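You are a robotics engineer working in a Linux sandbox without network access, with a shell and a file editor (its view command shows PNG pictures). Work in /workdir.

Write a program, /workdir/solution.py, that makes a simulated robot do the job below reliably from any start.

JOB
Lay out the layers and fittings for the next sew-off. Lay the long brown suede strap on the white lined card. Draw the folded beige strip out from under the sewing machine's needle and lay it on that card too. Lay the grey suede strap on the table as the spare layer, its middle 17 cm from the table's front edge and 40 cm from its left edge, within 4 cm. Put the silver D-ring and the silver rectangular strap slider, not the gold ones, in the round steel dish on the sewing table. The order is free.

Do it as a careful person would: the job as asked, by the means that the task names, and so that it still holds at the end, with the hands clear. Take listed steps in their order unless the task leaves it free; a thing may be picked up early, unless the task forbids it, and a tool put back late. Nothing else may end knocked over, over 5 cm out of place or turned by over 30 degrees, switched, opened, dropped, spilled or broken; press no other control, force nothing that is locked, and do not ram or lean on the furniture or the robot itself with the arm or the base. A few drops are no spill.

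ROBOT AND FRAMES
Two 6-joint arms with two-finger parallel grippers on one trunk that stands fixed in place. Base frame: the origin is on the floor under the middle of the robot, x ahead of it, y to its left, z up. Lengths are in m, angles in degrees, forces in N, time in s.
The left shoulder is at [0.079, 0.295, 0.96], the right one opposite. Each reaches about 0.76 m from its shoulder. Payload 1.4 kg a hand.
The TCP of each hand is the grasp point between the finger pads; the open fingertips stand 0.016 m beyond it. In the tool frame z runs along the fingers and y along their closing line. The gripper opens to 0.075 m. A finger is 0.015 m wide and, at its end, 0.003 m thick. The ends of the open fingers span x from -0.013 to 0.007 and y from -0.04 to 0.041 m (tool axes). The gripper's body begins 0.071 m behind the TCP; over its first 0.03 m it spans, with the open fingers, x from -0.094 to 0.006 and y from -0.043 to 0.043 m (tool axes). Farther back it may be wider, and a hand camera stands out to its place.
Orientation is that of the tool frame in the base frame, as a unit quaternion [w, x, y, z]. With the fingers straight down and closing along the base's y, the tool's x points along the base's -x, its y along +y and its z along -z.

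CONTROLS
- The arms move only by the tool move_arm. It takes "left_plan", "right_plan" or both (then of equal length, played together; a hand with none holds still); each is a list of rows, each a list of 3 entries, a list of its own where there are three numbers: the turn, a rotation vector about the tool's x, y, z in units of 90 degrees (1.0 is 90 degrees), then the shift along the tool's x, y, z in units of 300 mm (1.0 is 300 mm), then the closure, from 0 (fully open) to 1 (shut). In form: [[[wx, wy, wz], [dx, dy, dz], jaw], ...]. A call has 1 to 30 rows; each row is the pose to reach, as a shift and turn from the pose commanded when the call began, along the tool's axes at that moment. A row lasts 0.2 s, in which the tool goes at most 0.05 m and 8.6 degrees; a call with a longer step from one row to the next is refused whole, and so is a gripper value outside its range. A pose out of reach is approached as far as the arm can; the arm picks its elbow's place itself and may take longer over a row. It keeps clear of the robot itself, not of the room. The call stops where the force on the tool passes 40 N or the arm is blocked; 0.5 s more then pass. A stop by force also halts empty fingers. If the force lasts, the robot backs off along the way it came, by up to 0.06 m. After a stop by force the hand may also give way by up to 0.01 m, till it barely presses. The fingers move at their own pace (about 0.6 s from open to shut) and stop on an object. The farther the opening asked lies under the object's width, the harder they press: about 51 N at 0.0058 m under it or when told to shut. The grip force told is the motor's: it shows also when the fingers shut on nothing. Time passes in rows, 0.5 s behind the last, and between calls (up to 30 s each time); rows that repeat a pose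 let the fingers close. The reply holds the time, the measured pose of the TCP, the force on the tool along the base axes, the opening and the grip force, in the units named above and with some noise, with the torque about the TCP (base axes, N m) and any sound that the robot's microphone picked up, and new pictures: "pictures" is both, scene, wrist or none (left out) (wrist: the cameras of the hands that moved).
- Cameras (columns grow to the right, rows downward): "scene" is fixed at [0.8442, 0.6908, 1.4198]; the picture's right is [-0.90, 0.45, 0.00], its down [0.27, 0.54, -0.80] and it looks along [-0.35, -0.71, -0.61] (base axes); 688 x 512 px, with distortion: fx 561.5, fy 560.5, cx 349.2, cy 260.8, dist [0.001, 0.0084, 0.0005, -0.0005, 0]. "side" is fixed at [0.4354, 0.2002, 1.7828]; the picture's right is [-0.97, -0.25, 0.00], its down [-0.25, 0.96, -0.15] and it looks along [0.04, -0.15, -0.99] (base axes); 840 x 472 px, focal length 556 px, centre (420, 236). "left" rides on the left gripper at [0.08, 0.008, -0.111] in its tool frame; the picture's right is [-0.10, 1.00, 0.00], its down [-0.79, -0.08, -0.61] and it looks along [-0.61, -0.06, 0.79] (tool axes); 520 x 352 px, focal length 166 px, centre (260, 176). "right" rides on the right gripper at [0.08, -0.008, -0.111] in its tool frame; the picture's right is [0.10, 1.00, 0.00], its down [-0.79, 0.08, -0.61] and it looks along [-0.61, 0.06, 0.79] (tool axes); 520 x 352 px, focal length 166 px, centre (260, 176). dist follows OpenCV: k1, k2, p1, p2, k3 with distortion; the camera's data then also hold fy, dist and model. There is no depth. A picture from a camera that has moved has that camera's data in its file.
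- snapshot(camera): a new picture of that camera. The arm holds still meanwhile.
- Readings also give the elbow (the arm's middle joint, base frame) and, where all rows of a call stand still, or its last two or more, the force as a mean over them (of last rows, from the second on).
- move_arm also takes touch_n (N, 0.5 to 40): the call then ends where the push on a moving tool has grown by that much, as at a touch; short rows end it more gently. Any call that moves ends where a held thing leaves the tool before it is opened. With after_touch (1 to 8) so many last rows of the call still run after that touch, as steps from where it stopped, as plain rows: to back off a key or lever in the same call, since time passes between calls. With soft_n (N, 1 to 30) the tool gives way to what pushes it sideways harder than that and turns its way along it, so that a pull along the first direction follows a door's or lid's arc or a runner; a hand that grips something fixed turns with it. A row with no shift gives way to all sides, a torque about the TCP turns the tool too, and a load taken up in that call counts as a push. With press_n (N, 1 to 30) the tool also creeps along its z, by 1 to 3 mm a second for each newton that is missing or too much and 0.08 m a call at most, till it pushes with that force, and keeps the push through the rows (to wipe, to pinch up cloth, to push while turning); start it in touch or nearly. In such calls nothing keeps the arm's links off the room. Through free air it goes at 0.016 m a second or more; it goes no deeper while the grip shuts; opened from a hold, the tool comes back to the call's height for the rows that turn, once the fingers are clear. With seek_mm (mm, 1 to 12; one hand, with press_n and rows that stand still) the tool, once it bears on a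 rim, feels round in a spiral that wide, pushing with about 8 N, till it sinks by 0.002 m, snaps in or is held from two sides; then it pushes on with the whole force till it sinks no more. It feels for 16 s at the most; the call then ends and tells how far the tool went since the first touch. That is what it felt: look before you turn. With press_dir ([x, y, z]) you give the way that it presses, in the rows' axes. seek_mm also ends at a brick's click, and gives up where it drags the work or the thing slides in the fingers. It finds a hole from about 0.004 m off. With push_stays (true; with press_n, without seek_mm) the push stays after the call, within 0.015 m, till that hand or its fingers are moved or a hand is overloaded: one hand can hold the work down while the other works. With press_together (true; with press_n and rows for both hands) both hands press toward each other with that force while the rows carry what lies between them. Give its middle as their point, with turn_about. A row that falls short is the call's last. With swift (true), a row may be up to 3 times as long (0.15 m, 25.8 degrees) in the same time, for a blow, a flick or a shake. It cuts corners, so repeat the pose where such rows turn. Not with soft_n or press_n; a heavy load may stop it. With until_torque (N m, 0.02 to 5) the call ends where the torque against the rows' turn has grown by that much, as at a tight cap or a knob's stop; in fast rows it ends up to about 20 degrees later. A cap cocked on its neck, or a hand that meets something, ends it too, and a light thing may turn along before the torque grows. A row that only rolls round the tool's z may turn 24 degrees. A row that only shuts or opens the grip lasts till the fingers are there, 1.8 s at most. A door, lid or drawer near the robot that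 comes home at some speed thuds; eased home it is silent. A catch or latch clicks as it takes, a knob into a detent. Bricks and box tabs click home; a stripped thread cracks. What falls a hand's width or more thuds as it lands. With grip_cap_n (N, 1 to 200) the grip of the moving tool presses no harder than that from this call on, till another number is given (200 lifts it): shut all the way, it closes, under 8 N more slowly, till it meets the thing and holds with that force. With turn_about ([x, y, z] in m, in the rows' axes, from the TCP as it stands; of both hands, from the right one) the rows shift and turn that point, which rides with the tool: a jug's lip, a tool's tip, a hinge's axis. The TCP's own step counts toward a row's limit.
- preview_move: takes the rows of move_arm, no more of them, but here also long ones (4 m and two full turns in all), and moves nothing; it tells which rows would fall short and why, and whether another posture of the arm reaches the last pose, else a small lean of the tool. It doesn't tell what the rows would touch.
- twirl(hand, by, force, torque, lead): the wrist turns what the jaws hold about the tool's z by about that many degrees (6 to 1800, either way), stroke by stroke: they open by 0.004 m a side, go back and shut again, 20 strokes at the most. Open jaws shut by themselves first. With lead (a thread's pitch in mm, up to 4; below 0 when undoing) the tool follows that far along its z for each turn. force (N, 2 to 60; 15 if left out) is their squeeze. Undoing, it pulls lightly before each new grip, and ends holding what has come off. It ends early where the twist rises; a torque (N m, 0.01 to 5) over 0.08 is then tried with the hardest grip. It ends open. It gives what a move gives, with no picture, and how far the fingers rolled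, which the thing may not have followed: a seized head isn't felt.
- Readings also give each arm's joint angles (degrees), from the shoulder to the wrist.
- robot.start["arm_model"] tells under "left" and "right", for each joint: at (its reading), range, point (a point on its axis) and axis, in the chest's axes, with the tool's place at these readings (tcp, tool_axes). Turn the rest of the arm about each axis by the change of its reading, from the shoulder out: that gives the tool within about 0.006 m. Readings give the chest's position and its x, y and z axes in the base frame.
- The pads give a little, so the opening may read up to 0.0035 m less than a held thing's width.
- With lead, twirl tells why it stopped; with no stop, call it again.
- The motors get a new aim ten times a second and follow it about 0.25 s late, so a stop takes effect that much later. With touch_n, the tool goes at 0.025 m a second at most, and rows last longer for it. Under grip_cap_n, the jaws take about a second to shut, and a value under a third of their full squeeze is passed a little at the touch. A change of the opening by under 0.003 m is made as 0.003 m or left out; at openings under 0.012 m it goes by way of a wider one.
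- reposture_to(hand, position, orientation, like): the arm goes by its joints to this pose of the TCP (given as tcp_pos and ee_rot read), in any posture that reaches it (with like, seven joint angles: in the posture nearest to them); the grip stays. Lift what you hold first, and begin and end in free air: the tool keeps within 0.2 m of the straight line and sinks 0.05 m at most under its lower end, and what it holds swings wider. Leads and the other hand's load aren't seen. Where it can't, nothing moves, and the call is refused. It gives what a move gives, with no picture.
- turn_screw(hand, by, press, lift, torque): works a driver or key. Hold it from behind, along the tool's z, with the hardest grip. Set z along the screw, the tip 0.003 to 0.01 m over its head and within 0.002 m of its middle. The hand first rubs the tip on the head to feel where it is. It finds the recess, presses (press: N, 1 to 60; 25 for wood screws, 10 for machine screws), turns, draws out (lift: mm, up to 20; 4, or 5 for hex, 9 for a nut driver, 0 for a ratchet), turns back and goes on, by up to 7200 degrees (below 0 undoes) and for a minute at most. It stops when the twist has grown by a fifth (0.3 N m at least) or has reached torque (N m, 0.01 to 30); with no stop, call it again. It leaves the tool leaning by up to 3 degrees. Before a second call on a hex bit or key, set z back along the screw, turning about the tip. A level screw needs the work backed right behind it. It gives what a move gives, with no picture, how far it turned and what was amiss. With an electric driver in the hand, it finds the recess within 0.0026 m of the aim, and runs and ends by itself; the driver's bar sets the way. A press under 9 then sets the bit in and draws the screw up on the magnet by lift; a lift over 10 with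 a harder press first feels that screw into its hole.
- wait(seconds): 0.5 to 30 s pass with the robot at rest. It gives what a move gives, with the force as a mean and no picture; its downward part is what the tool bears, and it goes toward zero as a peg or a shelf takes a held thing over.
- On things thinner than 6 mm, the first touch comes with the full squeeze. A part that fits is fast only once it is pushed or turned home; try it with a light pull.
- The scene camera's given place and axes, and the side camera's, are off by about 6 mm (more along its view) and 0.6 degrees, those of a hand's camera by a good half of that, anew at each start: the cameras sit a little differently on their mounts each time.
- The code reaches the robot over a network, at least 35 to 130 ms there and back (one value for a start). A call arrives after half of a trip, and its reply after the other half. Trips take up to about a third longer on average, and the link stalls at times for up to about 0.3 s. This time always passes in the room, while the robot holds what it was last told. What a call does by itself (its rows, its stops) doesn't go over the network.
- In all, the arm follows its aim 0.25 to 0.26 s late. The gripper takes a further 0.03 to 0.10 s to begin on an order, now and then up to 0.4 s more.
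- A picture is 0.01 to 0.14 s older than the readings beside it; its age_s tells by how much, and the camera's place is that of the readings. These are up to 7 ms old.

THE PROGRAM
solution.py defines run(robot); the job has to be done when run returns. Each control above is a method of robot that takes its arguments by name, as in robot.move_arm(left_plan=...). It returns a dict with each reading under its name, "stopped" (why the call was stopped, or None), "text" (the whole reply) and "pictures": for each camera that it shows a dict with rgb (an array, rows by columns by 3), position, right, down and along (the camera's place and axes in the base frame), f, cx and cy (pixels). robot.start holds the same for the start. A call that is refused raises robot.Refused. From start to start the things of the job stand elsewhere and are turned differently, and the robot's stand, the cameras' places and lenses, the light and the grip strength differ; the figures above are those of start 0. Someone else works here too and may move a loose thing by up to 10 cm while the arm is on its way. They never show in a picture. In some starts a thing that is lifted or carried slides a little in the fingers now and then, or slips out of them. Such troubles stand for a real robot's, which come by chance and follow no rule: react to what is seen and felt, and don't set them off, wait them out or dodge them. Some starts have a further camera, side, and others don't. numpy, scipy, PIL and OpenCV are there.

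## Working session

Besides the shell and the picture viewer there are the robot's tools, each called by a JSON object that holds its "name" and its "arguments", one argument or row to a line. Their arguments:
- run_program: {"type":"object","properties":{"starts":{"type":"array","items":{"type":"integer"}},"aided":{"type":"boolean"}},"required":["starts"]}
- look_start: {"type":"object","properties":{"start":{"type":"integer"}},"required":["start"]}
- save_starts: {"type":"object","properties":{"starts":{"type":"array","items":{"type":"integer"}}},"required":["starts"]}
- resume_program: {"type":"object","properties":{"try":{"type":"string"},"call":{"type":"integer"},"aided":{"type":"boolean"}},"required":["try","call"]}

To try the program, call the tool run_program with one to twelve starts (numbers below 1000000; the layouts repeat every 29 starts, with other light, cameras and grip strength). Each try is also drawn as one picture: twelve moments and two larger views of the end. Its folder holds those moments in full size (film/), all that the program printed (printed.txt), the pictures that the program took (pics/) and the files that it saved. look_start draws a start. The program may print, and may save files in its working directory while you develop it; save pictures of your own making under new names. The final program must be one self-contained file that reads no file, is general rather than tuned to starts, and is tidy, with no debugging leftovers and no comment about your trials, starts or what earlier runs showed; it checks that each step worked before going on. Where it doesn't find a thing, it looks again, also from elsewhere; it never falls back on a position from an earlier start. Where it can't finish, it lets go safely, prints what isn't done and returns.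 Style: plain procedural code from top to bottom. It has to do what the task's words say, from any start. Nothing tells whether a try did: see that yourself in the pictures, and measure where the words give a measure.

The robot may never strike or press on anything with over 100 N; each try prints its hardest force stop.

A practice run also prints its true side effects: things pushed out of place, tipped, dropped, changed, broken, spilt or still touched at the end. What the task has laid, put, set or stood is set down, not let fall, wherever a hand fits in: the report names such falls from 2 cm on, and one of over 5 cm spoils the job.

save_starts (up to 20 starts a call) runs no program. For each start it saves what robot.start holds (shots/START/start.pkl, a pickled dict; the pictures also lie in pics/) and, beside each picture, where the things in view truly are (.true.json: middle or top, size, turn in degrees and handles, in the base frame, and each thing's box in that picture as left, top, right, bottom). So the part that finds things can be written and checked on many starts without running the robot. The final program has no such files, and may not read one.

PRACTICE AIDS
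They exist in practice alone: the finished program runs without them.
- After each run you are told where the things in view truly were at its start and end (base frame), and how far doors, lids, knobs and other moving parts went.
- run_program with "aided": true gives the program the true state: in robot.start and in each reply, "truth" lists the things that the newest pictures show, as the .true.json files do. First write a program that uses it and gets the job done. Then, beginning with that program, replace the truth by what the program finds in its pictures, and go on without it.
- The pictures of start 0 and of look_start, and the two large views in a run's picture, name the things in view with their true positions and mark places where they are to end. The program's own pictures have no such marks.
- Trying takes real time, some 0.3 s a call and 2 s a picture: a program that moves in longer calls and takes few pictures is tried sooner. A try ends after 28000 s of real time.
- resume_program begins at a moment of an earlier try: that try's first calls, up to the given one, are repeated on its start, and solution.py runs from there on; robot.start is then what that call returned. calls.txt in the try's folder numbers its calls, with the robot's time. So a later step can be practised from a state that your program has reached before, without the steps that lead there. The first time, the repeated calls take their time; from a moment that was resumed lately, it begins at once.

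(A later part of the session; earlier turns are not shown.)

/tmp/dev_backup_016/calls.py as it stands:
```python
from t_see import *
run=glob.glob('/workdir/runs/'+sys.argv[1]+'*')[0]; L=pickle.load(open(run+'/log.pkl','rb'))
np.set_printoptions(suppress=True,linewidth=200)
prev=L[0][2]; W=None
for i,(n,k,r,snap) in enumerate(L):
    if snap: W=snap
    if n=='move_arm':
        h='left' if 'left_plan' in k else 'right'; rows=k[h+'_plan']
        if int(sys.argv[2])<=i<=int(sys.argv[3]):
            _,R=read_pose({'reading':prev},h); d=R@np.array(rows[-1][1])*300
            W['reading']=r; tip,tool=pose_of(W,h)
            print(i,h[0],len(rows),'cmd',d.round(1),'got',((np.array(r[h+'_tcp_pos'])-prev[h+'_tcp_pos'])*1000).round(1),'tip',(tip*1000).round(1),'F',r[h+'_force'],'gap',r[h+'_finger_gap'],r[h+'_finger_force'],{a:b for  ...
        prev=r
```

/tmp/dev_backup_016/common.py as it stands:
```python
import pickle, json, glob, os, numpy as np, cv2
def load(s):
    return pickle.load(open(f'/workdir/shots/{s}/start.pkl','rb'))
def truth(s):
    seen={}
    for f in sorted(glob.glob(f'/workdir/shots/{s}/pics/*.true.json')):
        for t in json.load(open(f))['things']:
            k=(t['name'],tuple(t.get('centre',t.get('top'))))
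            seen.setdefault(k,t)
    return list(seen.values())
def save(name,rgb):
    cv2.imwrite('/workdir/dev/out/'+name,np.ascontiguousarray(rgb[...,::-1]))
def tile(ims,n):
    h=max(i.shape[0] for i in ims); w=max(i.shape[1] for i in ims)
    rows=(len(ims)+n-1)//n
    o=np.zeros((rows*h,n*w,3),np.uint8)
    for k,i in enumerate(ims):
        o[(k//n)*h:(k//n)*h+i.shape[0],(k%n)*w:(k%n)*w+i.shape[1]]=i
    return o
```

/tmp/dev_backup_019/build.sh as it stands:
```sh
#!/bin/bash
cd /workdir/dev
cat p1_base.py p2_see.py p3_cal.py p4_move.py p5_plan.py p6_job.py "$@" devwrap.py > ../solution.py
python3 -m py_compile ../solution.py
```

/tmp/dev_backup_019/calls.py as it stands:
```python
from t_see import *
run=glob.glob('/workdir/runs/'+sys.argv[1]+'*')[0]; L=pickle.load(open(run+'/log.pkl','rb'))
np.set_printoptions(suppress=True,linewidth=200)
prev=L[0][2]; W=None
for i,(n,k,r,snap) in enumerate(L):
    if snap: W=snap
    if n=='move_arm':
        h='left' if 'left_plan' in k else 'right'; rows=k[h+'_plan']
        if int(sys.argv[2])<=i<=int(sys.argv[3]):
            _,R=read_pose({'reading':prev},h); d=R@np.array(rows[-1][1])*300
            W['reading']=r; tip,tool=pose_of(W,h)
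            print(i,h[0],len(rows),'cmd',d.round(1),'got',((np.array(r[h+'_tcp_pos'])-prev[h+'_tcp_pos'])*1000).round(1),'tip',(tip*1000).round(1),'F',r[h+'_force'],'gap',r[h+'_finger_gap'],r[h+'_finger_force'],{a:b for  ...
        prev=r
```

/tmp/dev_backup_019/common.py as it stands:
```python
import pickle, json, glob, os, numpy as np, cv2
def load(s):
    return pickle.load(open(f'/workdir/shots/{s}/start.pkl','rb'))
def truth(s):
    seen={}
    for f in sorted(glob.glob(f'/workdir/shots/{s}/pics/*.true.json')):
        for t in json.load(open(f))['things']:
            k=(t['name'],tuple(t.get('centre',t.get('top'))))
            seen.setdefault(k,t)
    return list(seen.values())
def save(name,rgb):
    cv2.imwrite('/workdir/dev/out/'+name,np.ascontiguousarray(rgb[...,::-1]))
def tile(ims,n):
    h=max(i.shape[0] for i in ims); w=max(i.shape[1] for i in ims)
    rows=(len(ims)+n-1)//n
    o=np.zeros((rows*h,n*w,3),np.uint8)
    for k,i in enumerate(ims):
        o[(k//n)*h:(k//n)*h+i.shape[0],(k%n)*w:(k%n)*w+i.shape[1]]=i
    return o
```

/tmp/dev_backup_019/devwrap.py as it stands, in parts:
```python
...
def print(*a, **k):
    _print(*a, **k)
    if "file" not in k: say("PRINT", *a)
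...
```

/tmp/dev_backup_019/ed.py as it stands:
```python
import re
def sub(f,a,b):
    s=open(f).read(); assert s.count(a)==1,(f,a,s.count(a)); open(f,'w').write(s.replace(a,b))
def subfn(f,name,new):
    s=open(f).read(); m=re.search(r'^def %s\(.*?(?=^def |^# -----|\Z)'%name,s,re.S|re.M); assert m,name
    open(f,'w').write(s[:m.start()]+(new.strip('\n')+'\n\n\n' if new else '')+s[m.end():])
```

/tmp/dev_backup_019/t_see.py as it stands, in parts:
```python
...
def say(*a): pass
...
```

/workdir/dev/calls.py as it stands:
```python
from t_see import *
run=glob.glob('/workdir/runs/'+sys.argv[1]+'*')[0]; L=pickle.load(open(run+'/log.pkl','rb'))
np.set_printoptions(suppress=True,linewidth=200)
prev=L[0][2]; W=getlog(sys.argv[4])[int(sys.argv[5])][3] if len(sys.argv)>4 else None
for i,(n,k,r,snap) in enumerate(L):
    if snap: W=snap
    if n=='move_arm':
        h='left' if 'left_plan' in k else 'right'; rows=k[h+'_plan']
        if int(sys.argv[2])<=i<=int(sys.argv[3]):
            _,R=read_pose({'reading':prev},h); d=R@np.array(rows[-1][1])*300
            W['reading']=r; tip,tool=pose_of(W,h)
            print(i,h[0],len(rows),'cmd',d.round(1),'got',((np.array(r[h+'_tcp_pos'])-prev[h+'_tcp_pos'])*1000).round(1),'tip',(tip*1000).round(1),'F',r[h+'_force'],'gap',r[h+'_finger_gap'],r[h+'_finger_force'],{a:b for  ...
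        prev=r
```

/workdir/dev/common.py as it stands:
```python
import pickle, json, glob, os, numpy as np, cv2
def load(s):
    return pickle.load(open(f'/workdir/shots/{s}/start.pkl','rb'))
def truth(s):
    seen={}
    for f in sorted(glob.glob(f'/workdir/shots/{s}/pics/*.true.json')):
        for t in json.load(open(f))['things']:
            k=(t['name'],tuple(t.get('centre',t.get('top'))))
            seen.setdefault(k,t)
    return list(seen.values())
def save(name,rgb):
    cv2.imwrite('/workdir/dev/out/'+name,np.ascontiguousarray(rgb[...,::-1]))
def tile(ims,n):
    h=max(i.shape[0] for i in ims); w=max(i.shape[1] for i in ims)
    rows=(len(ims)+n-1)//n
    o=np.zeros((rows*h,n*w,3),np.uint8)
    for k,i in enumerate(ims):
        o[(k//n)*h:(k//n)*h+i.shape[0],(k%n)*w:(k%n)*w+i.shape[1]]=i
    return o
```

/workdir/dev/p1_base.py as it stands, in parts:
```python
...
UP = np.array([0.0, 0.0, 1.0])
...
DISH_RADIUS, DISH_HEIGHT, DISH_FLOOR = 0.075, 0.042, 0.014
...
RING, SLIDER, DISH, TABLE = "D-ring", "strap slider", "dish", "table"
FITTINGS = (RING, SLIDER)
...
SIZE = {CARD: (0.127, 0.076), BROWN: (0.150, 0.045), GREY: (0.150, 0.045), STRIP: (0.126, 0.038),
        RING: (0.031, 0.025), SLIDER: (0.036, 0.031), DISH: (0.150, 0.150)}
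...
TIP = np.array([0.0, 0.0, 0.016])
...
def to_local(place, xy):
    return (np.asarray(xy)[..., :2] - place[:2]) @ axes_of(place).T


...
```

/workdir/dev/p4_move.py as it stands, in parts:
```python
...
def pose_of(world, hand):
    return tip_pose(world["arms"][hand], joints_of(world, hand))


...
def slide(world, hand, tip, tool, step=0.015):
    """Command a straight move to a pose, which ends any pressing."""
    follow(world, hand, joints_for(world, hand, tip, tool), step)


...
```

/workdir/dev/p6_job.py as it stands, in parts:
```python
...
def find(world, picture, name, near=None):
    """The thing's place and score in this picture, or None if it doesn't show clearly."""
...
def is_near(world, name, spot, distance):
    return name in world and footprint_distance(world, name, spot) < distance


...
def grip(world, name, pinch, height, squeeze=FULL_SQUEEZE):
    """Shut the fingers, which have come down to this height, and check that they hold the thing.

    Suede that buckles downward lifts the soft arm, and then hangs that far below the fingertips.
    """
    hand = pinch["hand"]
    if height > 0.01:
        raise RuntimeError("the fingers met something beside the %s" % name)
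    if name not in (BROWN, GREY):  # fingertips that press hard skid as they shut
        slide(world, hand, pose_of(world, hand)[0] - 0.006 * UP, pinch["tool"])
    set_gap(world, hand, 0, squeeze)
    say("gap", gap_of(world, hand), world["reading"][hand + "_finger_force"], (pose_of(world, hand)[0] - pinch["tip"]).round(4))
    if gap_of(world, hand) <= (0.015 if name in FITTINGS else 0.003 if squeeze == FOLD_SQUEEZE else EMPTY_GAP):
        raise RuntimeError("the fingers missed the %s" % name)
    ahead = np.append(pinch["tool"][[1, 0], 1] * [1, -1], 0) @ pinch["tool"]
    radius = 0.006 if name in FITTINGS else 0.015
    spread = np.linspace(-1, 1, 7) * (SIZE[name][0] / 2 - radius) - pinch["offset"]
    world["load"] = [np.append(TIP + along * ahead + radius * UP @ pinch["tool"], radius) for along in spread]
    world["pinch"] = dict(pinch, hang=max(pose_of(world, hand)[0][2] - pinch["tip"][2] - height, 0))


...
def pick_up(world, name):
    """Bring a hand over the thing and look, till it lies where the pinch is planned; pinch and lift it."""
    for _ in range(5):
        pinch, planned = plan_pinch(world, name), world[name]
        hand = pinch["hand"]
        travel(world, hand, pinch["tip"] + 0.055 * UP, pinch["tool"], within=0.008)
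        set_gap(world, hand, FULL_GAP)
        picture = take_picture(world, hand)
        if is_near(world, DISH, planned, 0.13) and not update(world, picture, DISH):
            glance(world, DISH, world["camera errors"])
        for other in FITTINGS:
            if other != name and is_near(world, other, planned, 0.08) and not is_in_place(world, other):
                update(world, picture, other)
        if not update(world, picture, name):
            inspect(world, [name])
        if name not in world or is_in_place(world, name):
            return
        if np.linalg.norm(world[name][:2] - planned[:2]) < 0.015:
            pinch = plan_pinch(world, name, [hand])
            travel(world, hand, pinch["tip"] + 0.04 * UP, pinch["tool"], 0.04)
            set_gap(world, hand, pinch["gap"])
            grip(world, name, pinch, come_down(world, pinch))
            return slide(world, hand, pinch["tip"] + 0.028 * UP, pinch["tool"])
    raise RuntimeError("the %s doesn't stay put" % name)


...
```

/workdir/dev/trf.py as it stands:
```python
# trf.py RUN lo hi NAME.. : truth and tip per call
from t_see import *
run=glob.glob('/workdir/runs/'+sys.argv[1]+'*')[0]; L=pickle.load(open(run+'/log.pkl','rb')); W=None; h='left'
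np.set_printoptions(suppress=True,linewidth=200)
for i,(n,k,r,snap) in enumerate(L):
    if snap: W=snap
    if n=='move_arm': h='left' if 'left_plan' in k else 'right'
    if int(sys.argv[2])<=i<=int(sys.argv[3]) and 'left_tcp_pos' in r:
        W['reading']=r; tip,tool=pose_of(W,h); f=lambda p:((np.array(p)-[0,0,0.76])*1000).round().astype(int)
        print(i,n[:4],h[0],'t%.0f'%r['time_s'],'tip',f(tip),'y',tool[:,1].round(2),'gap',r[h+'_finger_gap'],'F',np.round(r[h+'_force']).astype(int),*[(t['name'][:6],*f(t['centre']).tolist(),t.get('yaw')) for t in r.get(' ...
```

```bash
cd /workdir/dev && python3 score.py 039; python3 t_skew.py 039; cat > t_dish.py <<'E'
# t_dish.py RUN : calls at which the dish moved
from t_see import *
for run in [r for p in sys.argv[1:] for r in sorted(glob.glob('/workdir/runs/'+p+'*'))]:
    L=pickle.load(open(run+'/log.pkl','rb')); old=None; W=None; h='left'
    for i,(n,k,r,snap) in enumerate(L):
        if snap: W=snap
        if n=='move_arm': h='left' if 'left_plan' in k else 'right'
        for t in r.get('truth') or []:
            if t['name']=='fittings dish':
                c=np.array(t['centre'])
                if old is not None and np.linalg.norm(c-old)>0.003:
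                    tip=None
                    if W and 'left_tcp_pos' in r: W['reading']=r; tip=pose_of(W,h)[0].round(3)
                    print(run[14:],i,n,h,'dish',old,'->',c,'tip',tip)
                old=c
E
python3 t_dish.py 039
```

```text
039_start236 gre: strip -123,-162 brown 0,8 card 1/0° | end: strip 8,-23 brown -2,5 card 5/0°
039_start242 gre: strip -263,215 brown 3,15 card 1/0° | end: strip -6,-18 brown -1,21 card 1/0°
039_start253 gre: strip 303,118 brown 1,-15 card 0/0° | end: strip 4,21 brown 1,-17 card 1/0°
039_start265 gre: strip -119,-166 brown -2,-12 card 1/0° | end: strip -6,16 brown -6,-17 card 4/0°
039_start271 gre: strip -264,216 brown 2,16 card 2/0° | end: strip -1,-18 brown 3,15 card 1/0°
039_start294 gre: strip -109,-163 brown 8,-19 card 8/-2° | end: strip 9,14 brown 8,-19 card 8/-2°
039t242 r t44>45 touch  -2/0 gap 5.3 rise   0 | before  32,  1 end y -3 | held  34, -4 z  5 end y -6 | laid  36, -4
039t253 r t51>45 touch  -6/0 gap 3.7 rise -12 | before  27, -0 end y -3 | held  34, -7 z 22 end y-11 | laid  33, -6
039t265 r t58>45 touch  -1/0 gap 6.0 rise  11 | before  27,  3 end y -1 | held  34,  7 z  6 end y 16 | laid  33,  6
039t271 r t44>45 touch  -2/0 gap 4.2 rise  14 | before  24, -2 end y -2 | held  22, -5 z  8 end y -6 | laid  23, -5
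039t294 l t59>45 touch  -0/0 gap 5.3 rise  14 | before  30,  3 end y  7 | held  25, -1 z -3 end y -7 | laid  24, -0
039_start265 24 move_arm right dish [ 0.582 -0.149  0.781] -> [ 0.526 -0.139  0.781] tip [ 0.481 -0.173  0.838]
039_start265 99 move_arm right dish [ 0.526 -0.139  0.781] -> [ 0.533 -0.183  0.781] tip [ 0.523 -0.136  0.817]
039_start265 100 move_arm right dish [ 0.533 -0.183  0.781] -> [ 0.537 -0.216  0.781] tip [ 0.524 -0.169  0.819]
039_start265 104 move_arm right dish [ 0.537 -0.216  0.781] -> [ 0.549 -0.268  0.781] tip [ 0.537 -0.222  0.818]
039_start265 105 move_arm right dish [ 0.549 -0.268  0.781] -> [ 0.551 -0.287  0.781] tip [ 0.538 -0.241  0.818]
```

```bash
cd /workdir/dev && python3 trf.py 039_start265 84 130 dish slider | cut -c1-220; python3 calls.py 039_start265 96 106 | cut -c1-250
```

```text
85 move r t174 tip [511 -58  75] y [0.07 0.99 0.09] gap 0.0749 F [10  4  0] ('fittin', 526, -139, 21, -2.0) ('strap ', 510, -43, 2, 164.0) ('zigzag', 751, -100, 241, None) 
86 move r t178 tip [511 -48  45] y [-1.    0.01 -0.01] gap 0.0749 F [3 2 0] ('fittin', 526, -139, 21, -2.0) ('strap ', 510, -43, 2, 164.0) ('zigzag', 751, -100, 241, None) 
87 move r t180 tip [511 -49  44] y [-1.    0.01 -0.01] gap 0.0648 F [-6 -3  0] ('fittin', 526, -139, 21, -2.0) ('strap ', 510, -43, 2, 164.0) ('zigzag', 751, -100, 241, None) 
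88 move r t181 tip [507 -51   8] y [-1.    0.01  0.01] gap 0.0648 F [ 7  4 -1] ('fittin', 526, -139, 21, -2.0) ('strap ', 510, -43, 2, 164.0) 
89 move r t182 tip [509 -48   8] y [-1. -0.  0.] gap 0.0648 F [-6 -4 -1] ('fittin', 526, -139, 21, -2.0) ('strap ', 510, -43, 2, 164.0) 
90 move r t183 tip [511 -47   5] y [-1.   -0.   -0.01] gap 0.0648 F [ 4  1 -1] ('fittin', 526, -139, 21, -2.0) ('strap ', 510, -43, 2, 164.0) 
91 move r t184 tip [510 -48   2] y [-1.   -0.   -0.01] gap 0.0648 F [-6 -4 -1] ('fittin', 526, -139, 21, -2.0) ('strap ', 510, -43, 2, 164.0) 
92 move r t185 tip [510 -48   2] y [-1.    0.   -0.01] gap 0.0648 F [3 1 0] ('fittin', 526, -139, 21, -2.0) ('strap ', 510, -43, 2, 164.0) 
93 move r t186 tip [510 -46   1] y [-1. -0. -0.] gap 0.0648 F [-11  -8   2] ('fittin', 526, -139, 21, -2.0) ('strap ', 510, -43, 2, 164.0) 
94 move r t187 tip [510 -47   1] y [-1. -0. -0.] gap 0.0648 F [10  7  4] ('fittin', 526, -139, 21, -2.0) ('strap ', 510, -43, 2, 164.0) 
95 move r t188 tip [510 -47   1] y [-1.  0. -0.] gap 0.0648 F [9 5 3] ('fittin', 526, -139, 21, -2.0) ('strap ', 510, -43, 2, 164.0) 
96 move r t189 tip [511 -47   1] y [-1.  0. -0.] gap 0.0353 F [-7 -5  1] ('fittin', 526, -139, 21, -2.0) ('strap ', 512, -37, 2, -177.0) 
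97 move r t190 tip [509 -49  25] y [-1.  0.  0.] gap 0.0353 F [ 5  3 -1] ('fittin', 526, -139, 21, -2.0) ('strap ', 510, -38, 25, -177.0) ('zigzag', 751, -100, 241, None) 
99 move r t194 tip [ 523 -136   57] y [-1.   -0.02 -0.  ] gap 0.0346 F [10  7  1] ('fittin', 533, -183, 21, -2.0) ('strap ', 523, -118, 50, -177.0) ('zigzag', 751, -100, 241, None) 
100 move r t196 tip [ 524 -169   59] y [-1.  0.  0.] gap 0.0346 F [5 4 1] ('fittin', 537, -216, 21, 0.0) ('strap ', 524, -151, 50, -178.0) ('zigzag', 751, -100, 241, None) 
101 move r t196 tip [ 523 -168   59] y [-1.  0.  0.] gap 0.0346 F [1 0 0] ('fittin', 537, -216, 21, 0.0) ('strap ', 524, -151, 50, -178.0) ('zigzag', 751, -100, 241, None) 
102 wait r t198 tip [ 524 -168   59] y [-1.  0.  0.] gap 0.0346 F [3 1 1] ('fittin', 537, -216, 21, 0.0) ('strap ', 524, -151, 50, -178.0) ('zigzag', 751, -100, 241, None) 
104 move r t200 tip [ 537 -222   58] y [-1.   -0.02  0.  ] gap 0.0346 F [6 4 1] ('fittin', 549, -268, 21, 0.0) ('strap ', 537, -204, 50, -177.0) ('zigzag', 751, -100, 241, None) 
105 move r t202 tip [ 538 -241   58] y [-1. -0. -0.] gap 0.0346 F [7 4 1] ('fittin', 551, -287, 21, 0.0) ('strap ', 538, -223, 50, -178.0) ('zigzag', 751, -100, 241, None) 
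106 wait r t203 tip [ 538 -241   58] y [-1. -0. -0.] gap 0.0346 F [6 5 1] ('fittin', 551, -287, 21, 0.0) ('strap ', 538, -223, 50, -178.0) ('zigzag', 751, -100, 241, None) 
108 move r t206 tip [ 552 -311   62] y [-1.    0.   -0.01] gap 0.0346 F [-8  0  0] ('fittin', 551, -287, 21, 0.0) ('strap ', 553, -294, 54, -178.0) 
109 wait r t207 tip [ 552 -311   63] y [-1.    0.   -0.01] gap 0.0346 F [-7  1  0] ('fittin', 551, -287, 21, 0.0) ('strap ', 553, -294, 54, -178.0) 
111 move r t208 tip [ 551 -315   57] y [-1.    0.    0.01] gap 0.0346 F [-5  1 -1] ('fittin', 551, -287, 21, 0.0) ('strap ', 552, -298, 49, -178.0) 
112 move r t209 tip [ 553 -316   55] y [-1. -0. -0.] gap 0.0346 F [-1  0  1] ('fittin', 551, -287, 21, 0.0) ('strap ', 554, -299, 47, -178.0) 
113 move r t210 tip [ 551 -315   48] y [-1. -0.  0.] gap 0.0346 F [1 0 1] ('fittin', 551, -287, 21, 0.0) ('strap ', 552, -299, 40, -178.0) 
114 move r t211 tip [ 552 -315   45] y [-1. -0. -0.] gap 0.0346 F [-5 -1  1] ('fittin', 551, -287, 21, 0.0) ('strap ', 553, -299, 38, -178.0) 
115 move r t212 tip [ 552 -316   41] y [-1. -0. -0.] gap 0.0346 F [-3  1  1] ('fittin', 551, -287, 21, 0.0) ('strap ', 554, -299, 33, -178.0) 
116 move r t213 tip [ 552 -315   36] y [-1. -0. -0.] gap 0.0346 F [2 0 2] ('fittin', 551, -287, 21, 0.0) ('strap ', 553, -299, 28, -178.0) 
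117 move r t214 tip [ 551 -316   33] y [-1. -0. -0.] gap 0.0346 F [-5  0  1] ('fittin', 551, -287, 21, 0.0) ('strap ', 552, -299, 25, -178.0) 
118 move r t214 tip [ 551 -315   33] y [-1. -0. -0.] gap 0.0346 F [-6  0  3] ('fittin', 551, -287, 21, 0.0) ('strap ', 552, -299, 25, -178.0) 
119 move r t215 tip [ 552 -315   32] y [-1.  0. -0.] gap 0.0346 F [-6  0  5] ('fittin', 551, -287, 21, 0.0) ('strap ', 552, -299, 25, -178.0) 
120 move r t216 tip [ 551 -315   32] y [-1.  0. -0.] gap 0.0346 F [-3  0  7] ('fittin', 551, -287, 21, 0.0) ('strap ', 552, -299, 25, -178.0) 
121 move r t217 tip [ 552 -316   32] y [-1.  0. -0.] gap 0.0346 F [-2  1  9] ('fittin', 551, -287, 21, 0.0) ('strap ', 553, -299, 25, -178.0) 
122 move r t218 tip [ 552 -315   31] y [-1.  0. -0.] gap 0.0346 F [-8  0  9] ('fittin', 551, -287, 21, 0.0) ('strap ', 553, -299, 25, -179.0) 
123 move r t218 tip [ 552 -315   31] y [-1.  0. -0.] gap 0.0346 F [-2  0 12] ('fittin', 551, -287, 21, 0.0) ('strap ', 553, -299, 25, -179.0) 
124 move r t219 tip [ 553 -317   27] y [-1.    0.01 -0.01] gap 0.0348 F [ 3  0 11] ('fittin', 551, -287, 21, 0.0) ('strap ', 554, -300, 24, -179.0) 
125 move r t220 tip [ 554 -317   24] y [-1.   -0.   -0.01] gap 0.0348 F [-4  0 12] ('fittin', 551, -287, 21, 0.0) ('strap ', 554, -301, 21, -178.0) 
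126 move r t221 tip [ 554 -318   21] y [-1.   -0.   -0.01] gap 0.0348 F [ 0  0 13] ('fittin', 551, -287, 21, 0.0) ('strap ', 555, -301, 20, -178.0) 
127 move r t222 tip [ 554 -319   28] y [-1. -0. -0.] gap 0.0348 F [-8  0  0] ('fittin', 551, -287, 21, 0.0) ('strap ', 554, -300, 24, -178.0) 
128 move r t225 tip [ 554 -318   28] y [-1. -0. -0.] gap 0.0487 F [0 0 0] ('fittin', 551, -287, 21, 0.0) ('strap ', 555, -301, 16, -179.0) 
129 move r t227 tip [ 551 -321   92] y [-1.   -0.    0.01] gap 0.0487 F [-8  0 -2] ('fittin', 551, -287, 21, 0.0) ('strap ', 555, -301, 16, -179.0) 
130 move r t231 tip [ 553 -316   79] y [-0.01  1.    0.  ] gap 0.0487 F [-6  1 -2] ('fittin', 551, -287, 21, 0.0) ('strap ', 555, -301, 16, -179.0) 
96 r 2 cmd [0. 0. 0.] got [-0.1  0.3 -0.6] tip [510.6 -47.1 760.6] F [-7.2, -5.3, 1.2] gap 0.0353 60.0 {'grip_cap_n': 200} 
97 r 4 cmd [-1.4 -1.2 33. ] got [-0.9 -1.8 23.4] tip [509.4 -49.  784.8] F [4.9, 3.4, -1.3] gap 0.0353 59.7 {} 
99 r 15 cmd [  13.9 -113.2   30.8] got [ 13.5 -89.3  33. ] tip [ 522.9 -135.7  817.2] F [9.8, 7.2, 0.7] gap 0.0346 60.2 {} 
100 r 3 cmd [  0.9 -23.5  -0.1] got [  0.4 -31.6   1.1] tip [ 523.6 -168.7  819.4] F [5.3, 4.0, 1.0] gap 0.0346 59.8 {} 
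101 r 1 cmd [-0.4  8.4  0.1] got [-0.1  0.7 -0.2] tip [ 523.4 -167.8  818.6] F [1.2, -0.1, 0.4] gap 0.0346 59.6 {} 
104 r 6 cmd [ 14.9 -67.5  -2.9] got [ 14.1 -55.9  -1. ] tip [ 537.2 -222.1  817.9] F [6.4, 4.2, 1.1] gap 0.0346 59.9 {} 
105 r 3 cmd [  0.5 -19.4   0.1] got [  1.  -18.4   0.8] tip [ 537.8 -240.8  818.3] F [6.7, 4.5, 0.7] gap 0.0346 59.9 {} 
```

```bash
cd /workdir/runs && ls -d 0[1-3]* | wc -l; grep -l "STOP" 0[1-3]*/say.txt | wc -l; grep -h "STOP" 0[1-3]*/say.txt | cut -d' ' -f3- | cut -c1-60 | sed 's/[0-9.]\+/N/g' | sort | uniq -c; grep -H "left the\|slip" 0[2-3]*/say.txt | cut -c1-150
```

```text
121
12
      2 stopped in row N (left hand): the arm was blocked; the comm
      1 stopped in row N (left hand): the force on the tool passed i
      1 stopped in row N (left hand): the held thing left the tool; 
      4 stopped in row N (right hand): the force on the tool passed
     10 stopped in row N (right hand): the force on the tool passed 
      1 stopped in row N (right hand): the held thing left the tool
      2 stopped in row N (right hand): the held thing left the tool;
031_start216/say.txt:179 PRINT Mishap: the beige strip slipped out of the fingers.
031_start217/say.txt:82 STOP stopped in row 6 (right hand): the held thing left the tool; the commanded pose is now the measured one
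031_start217/say.txt:82 PRINT Mishap: the right hand was stopped (stopped in row 6 (right hand): the held thing left the tool; the commanded pose is n
031_start217/say.txt:335 PRINT Mishap: the beige strip slipped out of the fingers.
033_start236/say.txt:200 STOP stopped in row 1 (left hand): the held thing left the tool; the commanded pose is now the measured one
033_start236/say.txt:200 PRINT Mishap: the left hand was stopped (stopped in row 1 (left hand): the held thing left the tool; the commanded pose is no
038_start265/say.txt:52 STOP stopped in row 9 (right hand): the held thing left the tool; the commanded pose is now the measured one
038_start265/say.txt:54 PRINT Mishap: the right hand was stopped (stopped in row 9 (right hand): the held thing left the tool; the commanded pose is n
```

```bash
cd /workdir/dev && cat > t_fitheld.py <<'E'
# offsets of held fittings at the hover (aided runs)
from t_see import *
import re
for run in [r for p in sys.argv[1:] for r in sorted(glob.glob('/workdir/runs/'+p+'*'))]:
    L=pickle.load(open(run+'/log.pkl','rb')); T=open(run+'/say.txt').read()
    if not L[0][2].get('truth'): continue
    o=[]
    for m in re.finditer(r'pinch (D-ring|strap slider) (\w+) cost (\S+).*\n(\d+) touch.*\n(\d+) gap (\S+).*\n(?:.*find.*\n)*(\d+) lay cost.*\n(\d+) ',T):
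        h=m.group(2); W=[l[3] for l in L[:int(m.group(8))] if l[3]][-1]
        def rel(i):
            while 'left_tcp_pos' not in L[i][2]: i-=1
            W['reading']=L[i][2]; tip,tool=pose_of(W,h); fr=np.r_[tip[:2],np.arctan2(-tool[0,1],tool[1,1])]
            for l in L[i::-1]:
                for t in l[2].get('truth') or []:
                    if t['name']==m.group(1): return '%3.0f,%3.0f,%3.0f'%(*to_local(fr,np.array(t['centre']))*1000,(t['centre'][2]-tip[2])*1000)
        o.append('%s c%s g%s %s > %s > %s'%(m.group(1)[:1],m.group(3),m.group(6)[3:],rel(int(m.group(4))-1),rel(int(m.group(5))-1),rel(int(m.group(8))-1)))
    print(run[14:17]+run[-4:],' | '.join(o))
E
python3 t_fitheld.py 033 034 038 039
```

```text
033t223 D c0.0 g3   4,  1, -2 >   5,  2, -2 >   4,  5, -1 | s c0.1 g348   4,  3, -2 >   4,  3, -2 >   3,  5, -2
033t228 D c0.2 g24  -8, -2,  1 >  -9, -0,  1 >  -6,  3,  1 | s c0.0 g298   2, -7,  3 >   0, -7,  3 >  -2, -4,  4
033t232 D c0.0 g24   5, -1,  0 >   5, -2, -0 >   2, -1,  1 | s c0.0 g35  -3, -7, -1 >  -5, -5, -1 >  -4, -2,  1
033t233 D c0.0 g3  -2,  0,  4 >  -4,  2,  4 >  -4,  6,  4 | s c0.0 g297   1,  3,  5 >   0,  2,  5 >  -2,  6,  5
033t234 D c0.0 g3  -1,  1,  0 >  -1,  0,  0 >  -3,  2,  0 | s c0.2 g348  -3, -2, -4 >  -4,  1, -3 >  -4,  4, -3
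033t235 D c0.0 g299  -3,  3,  1 >  -2,  4,  1 >  -5,  4,  3 | s c0.0 g296  -3,  4,  2 >  -2,  3,  2 >  -5,  4,  3
033t236 s c0.1 g296  -1,-12, -2 >  -1,-10, -2 >  -4, -8, -1
033t237 s c0.5 g297   3, -6,  1 >   1, -5,  0 >   3, -3, -0
034t236 D c0.1 g299  -5,-10, -5 >  -7, -8, -7 >  -7, -8, -3 | s c0.1 g296   2, -9, -2 >   2, -8, -2 >  -1, -9, -1
034t237 D c0.0 g239   7, -1,  1 >   6, -1,  1 >   6, -0,  1 | s c0.0 g297   0, -6,  1 >  -1, -5,  0 >   1, -3,  1
034t238 D c0.0 g239   0,  5,  2 >  -0,  1,  2 >  -4,  3,  3 | s c0.1 g296  -3,  0,  3 >  -3,  1,  3 >  -2,  5,  2
034t240 D c0.0 g301   8,  7,  6 >   6, 10,  5 >   2,  8,  7 | s c0.1 g348  16, -3,  6 >  15,  0,  7 >  12,  3,  3
034t245 D c0.0 g239  -5, -4,  1 >  -5,  1,  0 >  -6,  3,  1 | s c0.0 g298  -4,  2,  2 >  -5,  3,  1 >  -6,  6,  1
034t246 D c0.0 g3   8,  3,  4 >   8,  6,  3 >   9,  8,  3 | s c2.1 g296   6,  4, -1 >  10,  5, -1 >   4, 12, -2
038t236 D c0.1 g3  -6,-10, -4 >  -8, -9, -4 >  -6, -7, -3 | s c0.1 g296   0,-11, -2 >  -0, -9, -2 >  -2, -7, -2
038t238 D c0.0 g239   0,  2,  2 >  -1,  0,  2 >  -3,  2,  4 | s c0.1 g296  -1, -1,  2 >  -3,  4,  2 >  -1,  4,  3
038t249 D c0.1 g238   3, -5, -2 >   4, -7, -3 >   2, -5, -1 | s c2.6 g298   4, -5, -4 >  12, -4, -4 >  11, -3, -4
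038t262 D c0.0 g301   9, -3,  6 >   7, -1,  5 >   5,  4,  7 | s c0.0 g297   8,  2,  6 >   7,  4,  6 >   4,  4,  6
038t265 D c0.1 g302  -1,  0,  1 >   1, -0,  1 > -60, -6,-61 | D c0.1 g238  -2,  0,  0 >  -2, -2,  0 >  -2,  5,  1 | s c0.1 g298  -2,  0,  1 >  -2,  2,  0 >  -2,  5,  2
038t274 D c0.0 g241  -5, -6, -1 >  -6, -3, -2 >  -7,  0, -2 | s c0.0 g297  -4, -2, -1 >  -4,  0, -1 >  -4,  3, -1
039t236 D c0.1 g302  -4, -9, -3 >  -5, -9, -4 >  -3, -7, -1 | s c0.1 g296   1,-11, -1 >   1,-10, -2 >  -2, -8, -1
039t242 D c0.3 g302  -6, -9,  1 >  -6, -7,  1 >  -5, -4,  4 | s c0.0 g347   7, -3,  0 >   7, -2,  0 >   4, -0,  3
039t253 D c0.0 g239   2, -4,  4 >   2, -5,  3 >  -0, -4,  3 | s c0.0 g299   1, -1,  4 >  -1, -4,  3 >  -2, -4,  3
039t265 D c0.0 g302   1,  0,  2 >   1,  2,  1 >   3,  3,  1 | s c1.2 g353   4,  0,  1 >  10, -1,  1 >  17, -0, -9
039t271 D c0.4 g301 -11,  2,  1 > -11,  1,  2 > -11,  5,  4 | s c0.0 g347  -4, -5,  2 >  -5, -4,  2 >  -9, -3,  4
039t294 D c0.1 g299   6, -2,  1 >   6, -0,  1 >   6,  2, -0 | s c0.1 g297   1,  1,  0 >   0,  1, -1 >  -0,  4,  0
```

```bash
cd /workdir/dev && python3 - <<'E'
from ed import *
sub('p6_job.py','''    radius = 0.006 if name in FITTINGS else 0.015
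    spread = np.linspace(-1, 1, 7) * (SIZE[name][0] / 2 - radius) - pinch["offset"]
    world["load"] = [np.append(TIP + along * ahead + radius * UP @ pinch["tool"], radius) for along in spread]
''','''    middle = TIP + (0.004 if name in FITTINGS else 0.015) * UP @ pinch["tool"]  # a fitting may swivel and hang down
    spread = np.linspace(-1, 1, 7) * (SIZE[name][0] / 2 - 0.015) - pinch["offset"]
    world["load"] = [np.append(middle + along * ahead, 0.015) for along in spread]
''')
sub('p6_job.py','''            return slide(world, hand, pinch["tip"] + 0.028 * UP, pinch["tool"])
''','''            rise = DISH_HEIGHT + 0.025 if is_near(world, DISH, planned, 0.04) else 0.028
            return slide(world, hand, pinch["tip"] + rise * UP, pinch["tool"])
''')
E
./build.sh
```

```text
(no output)
```

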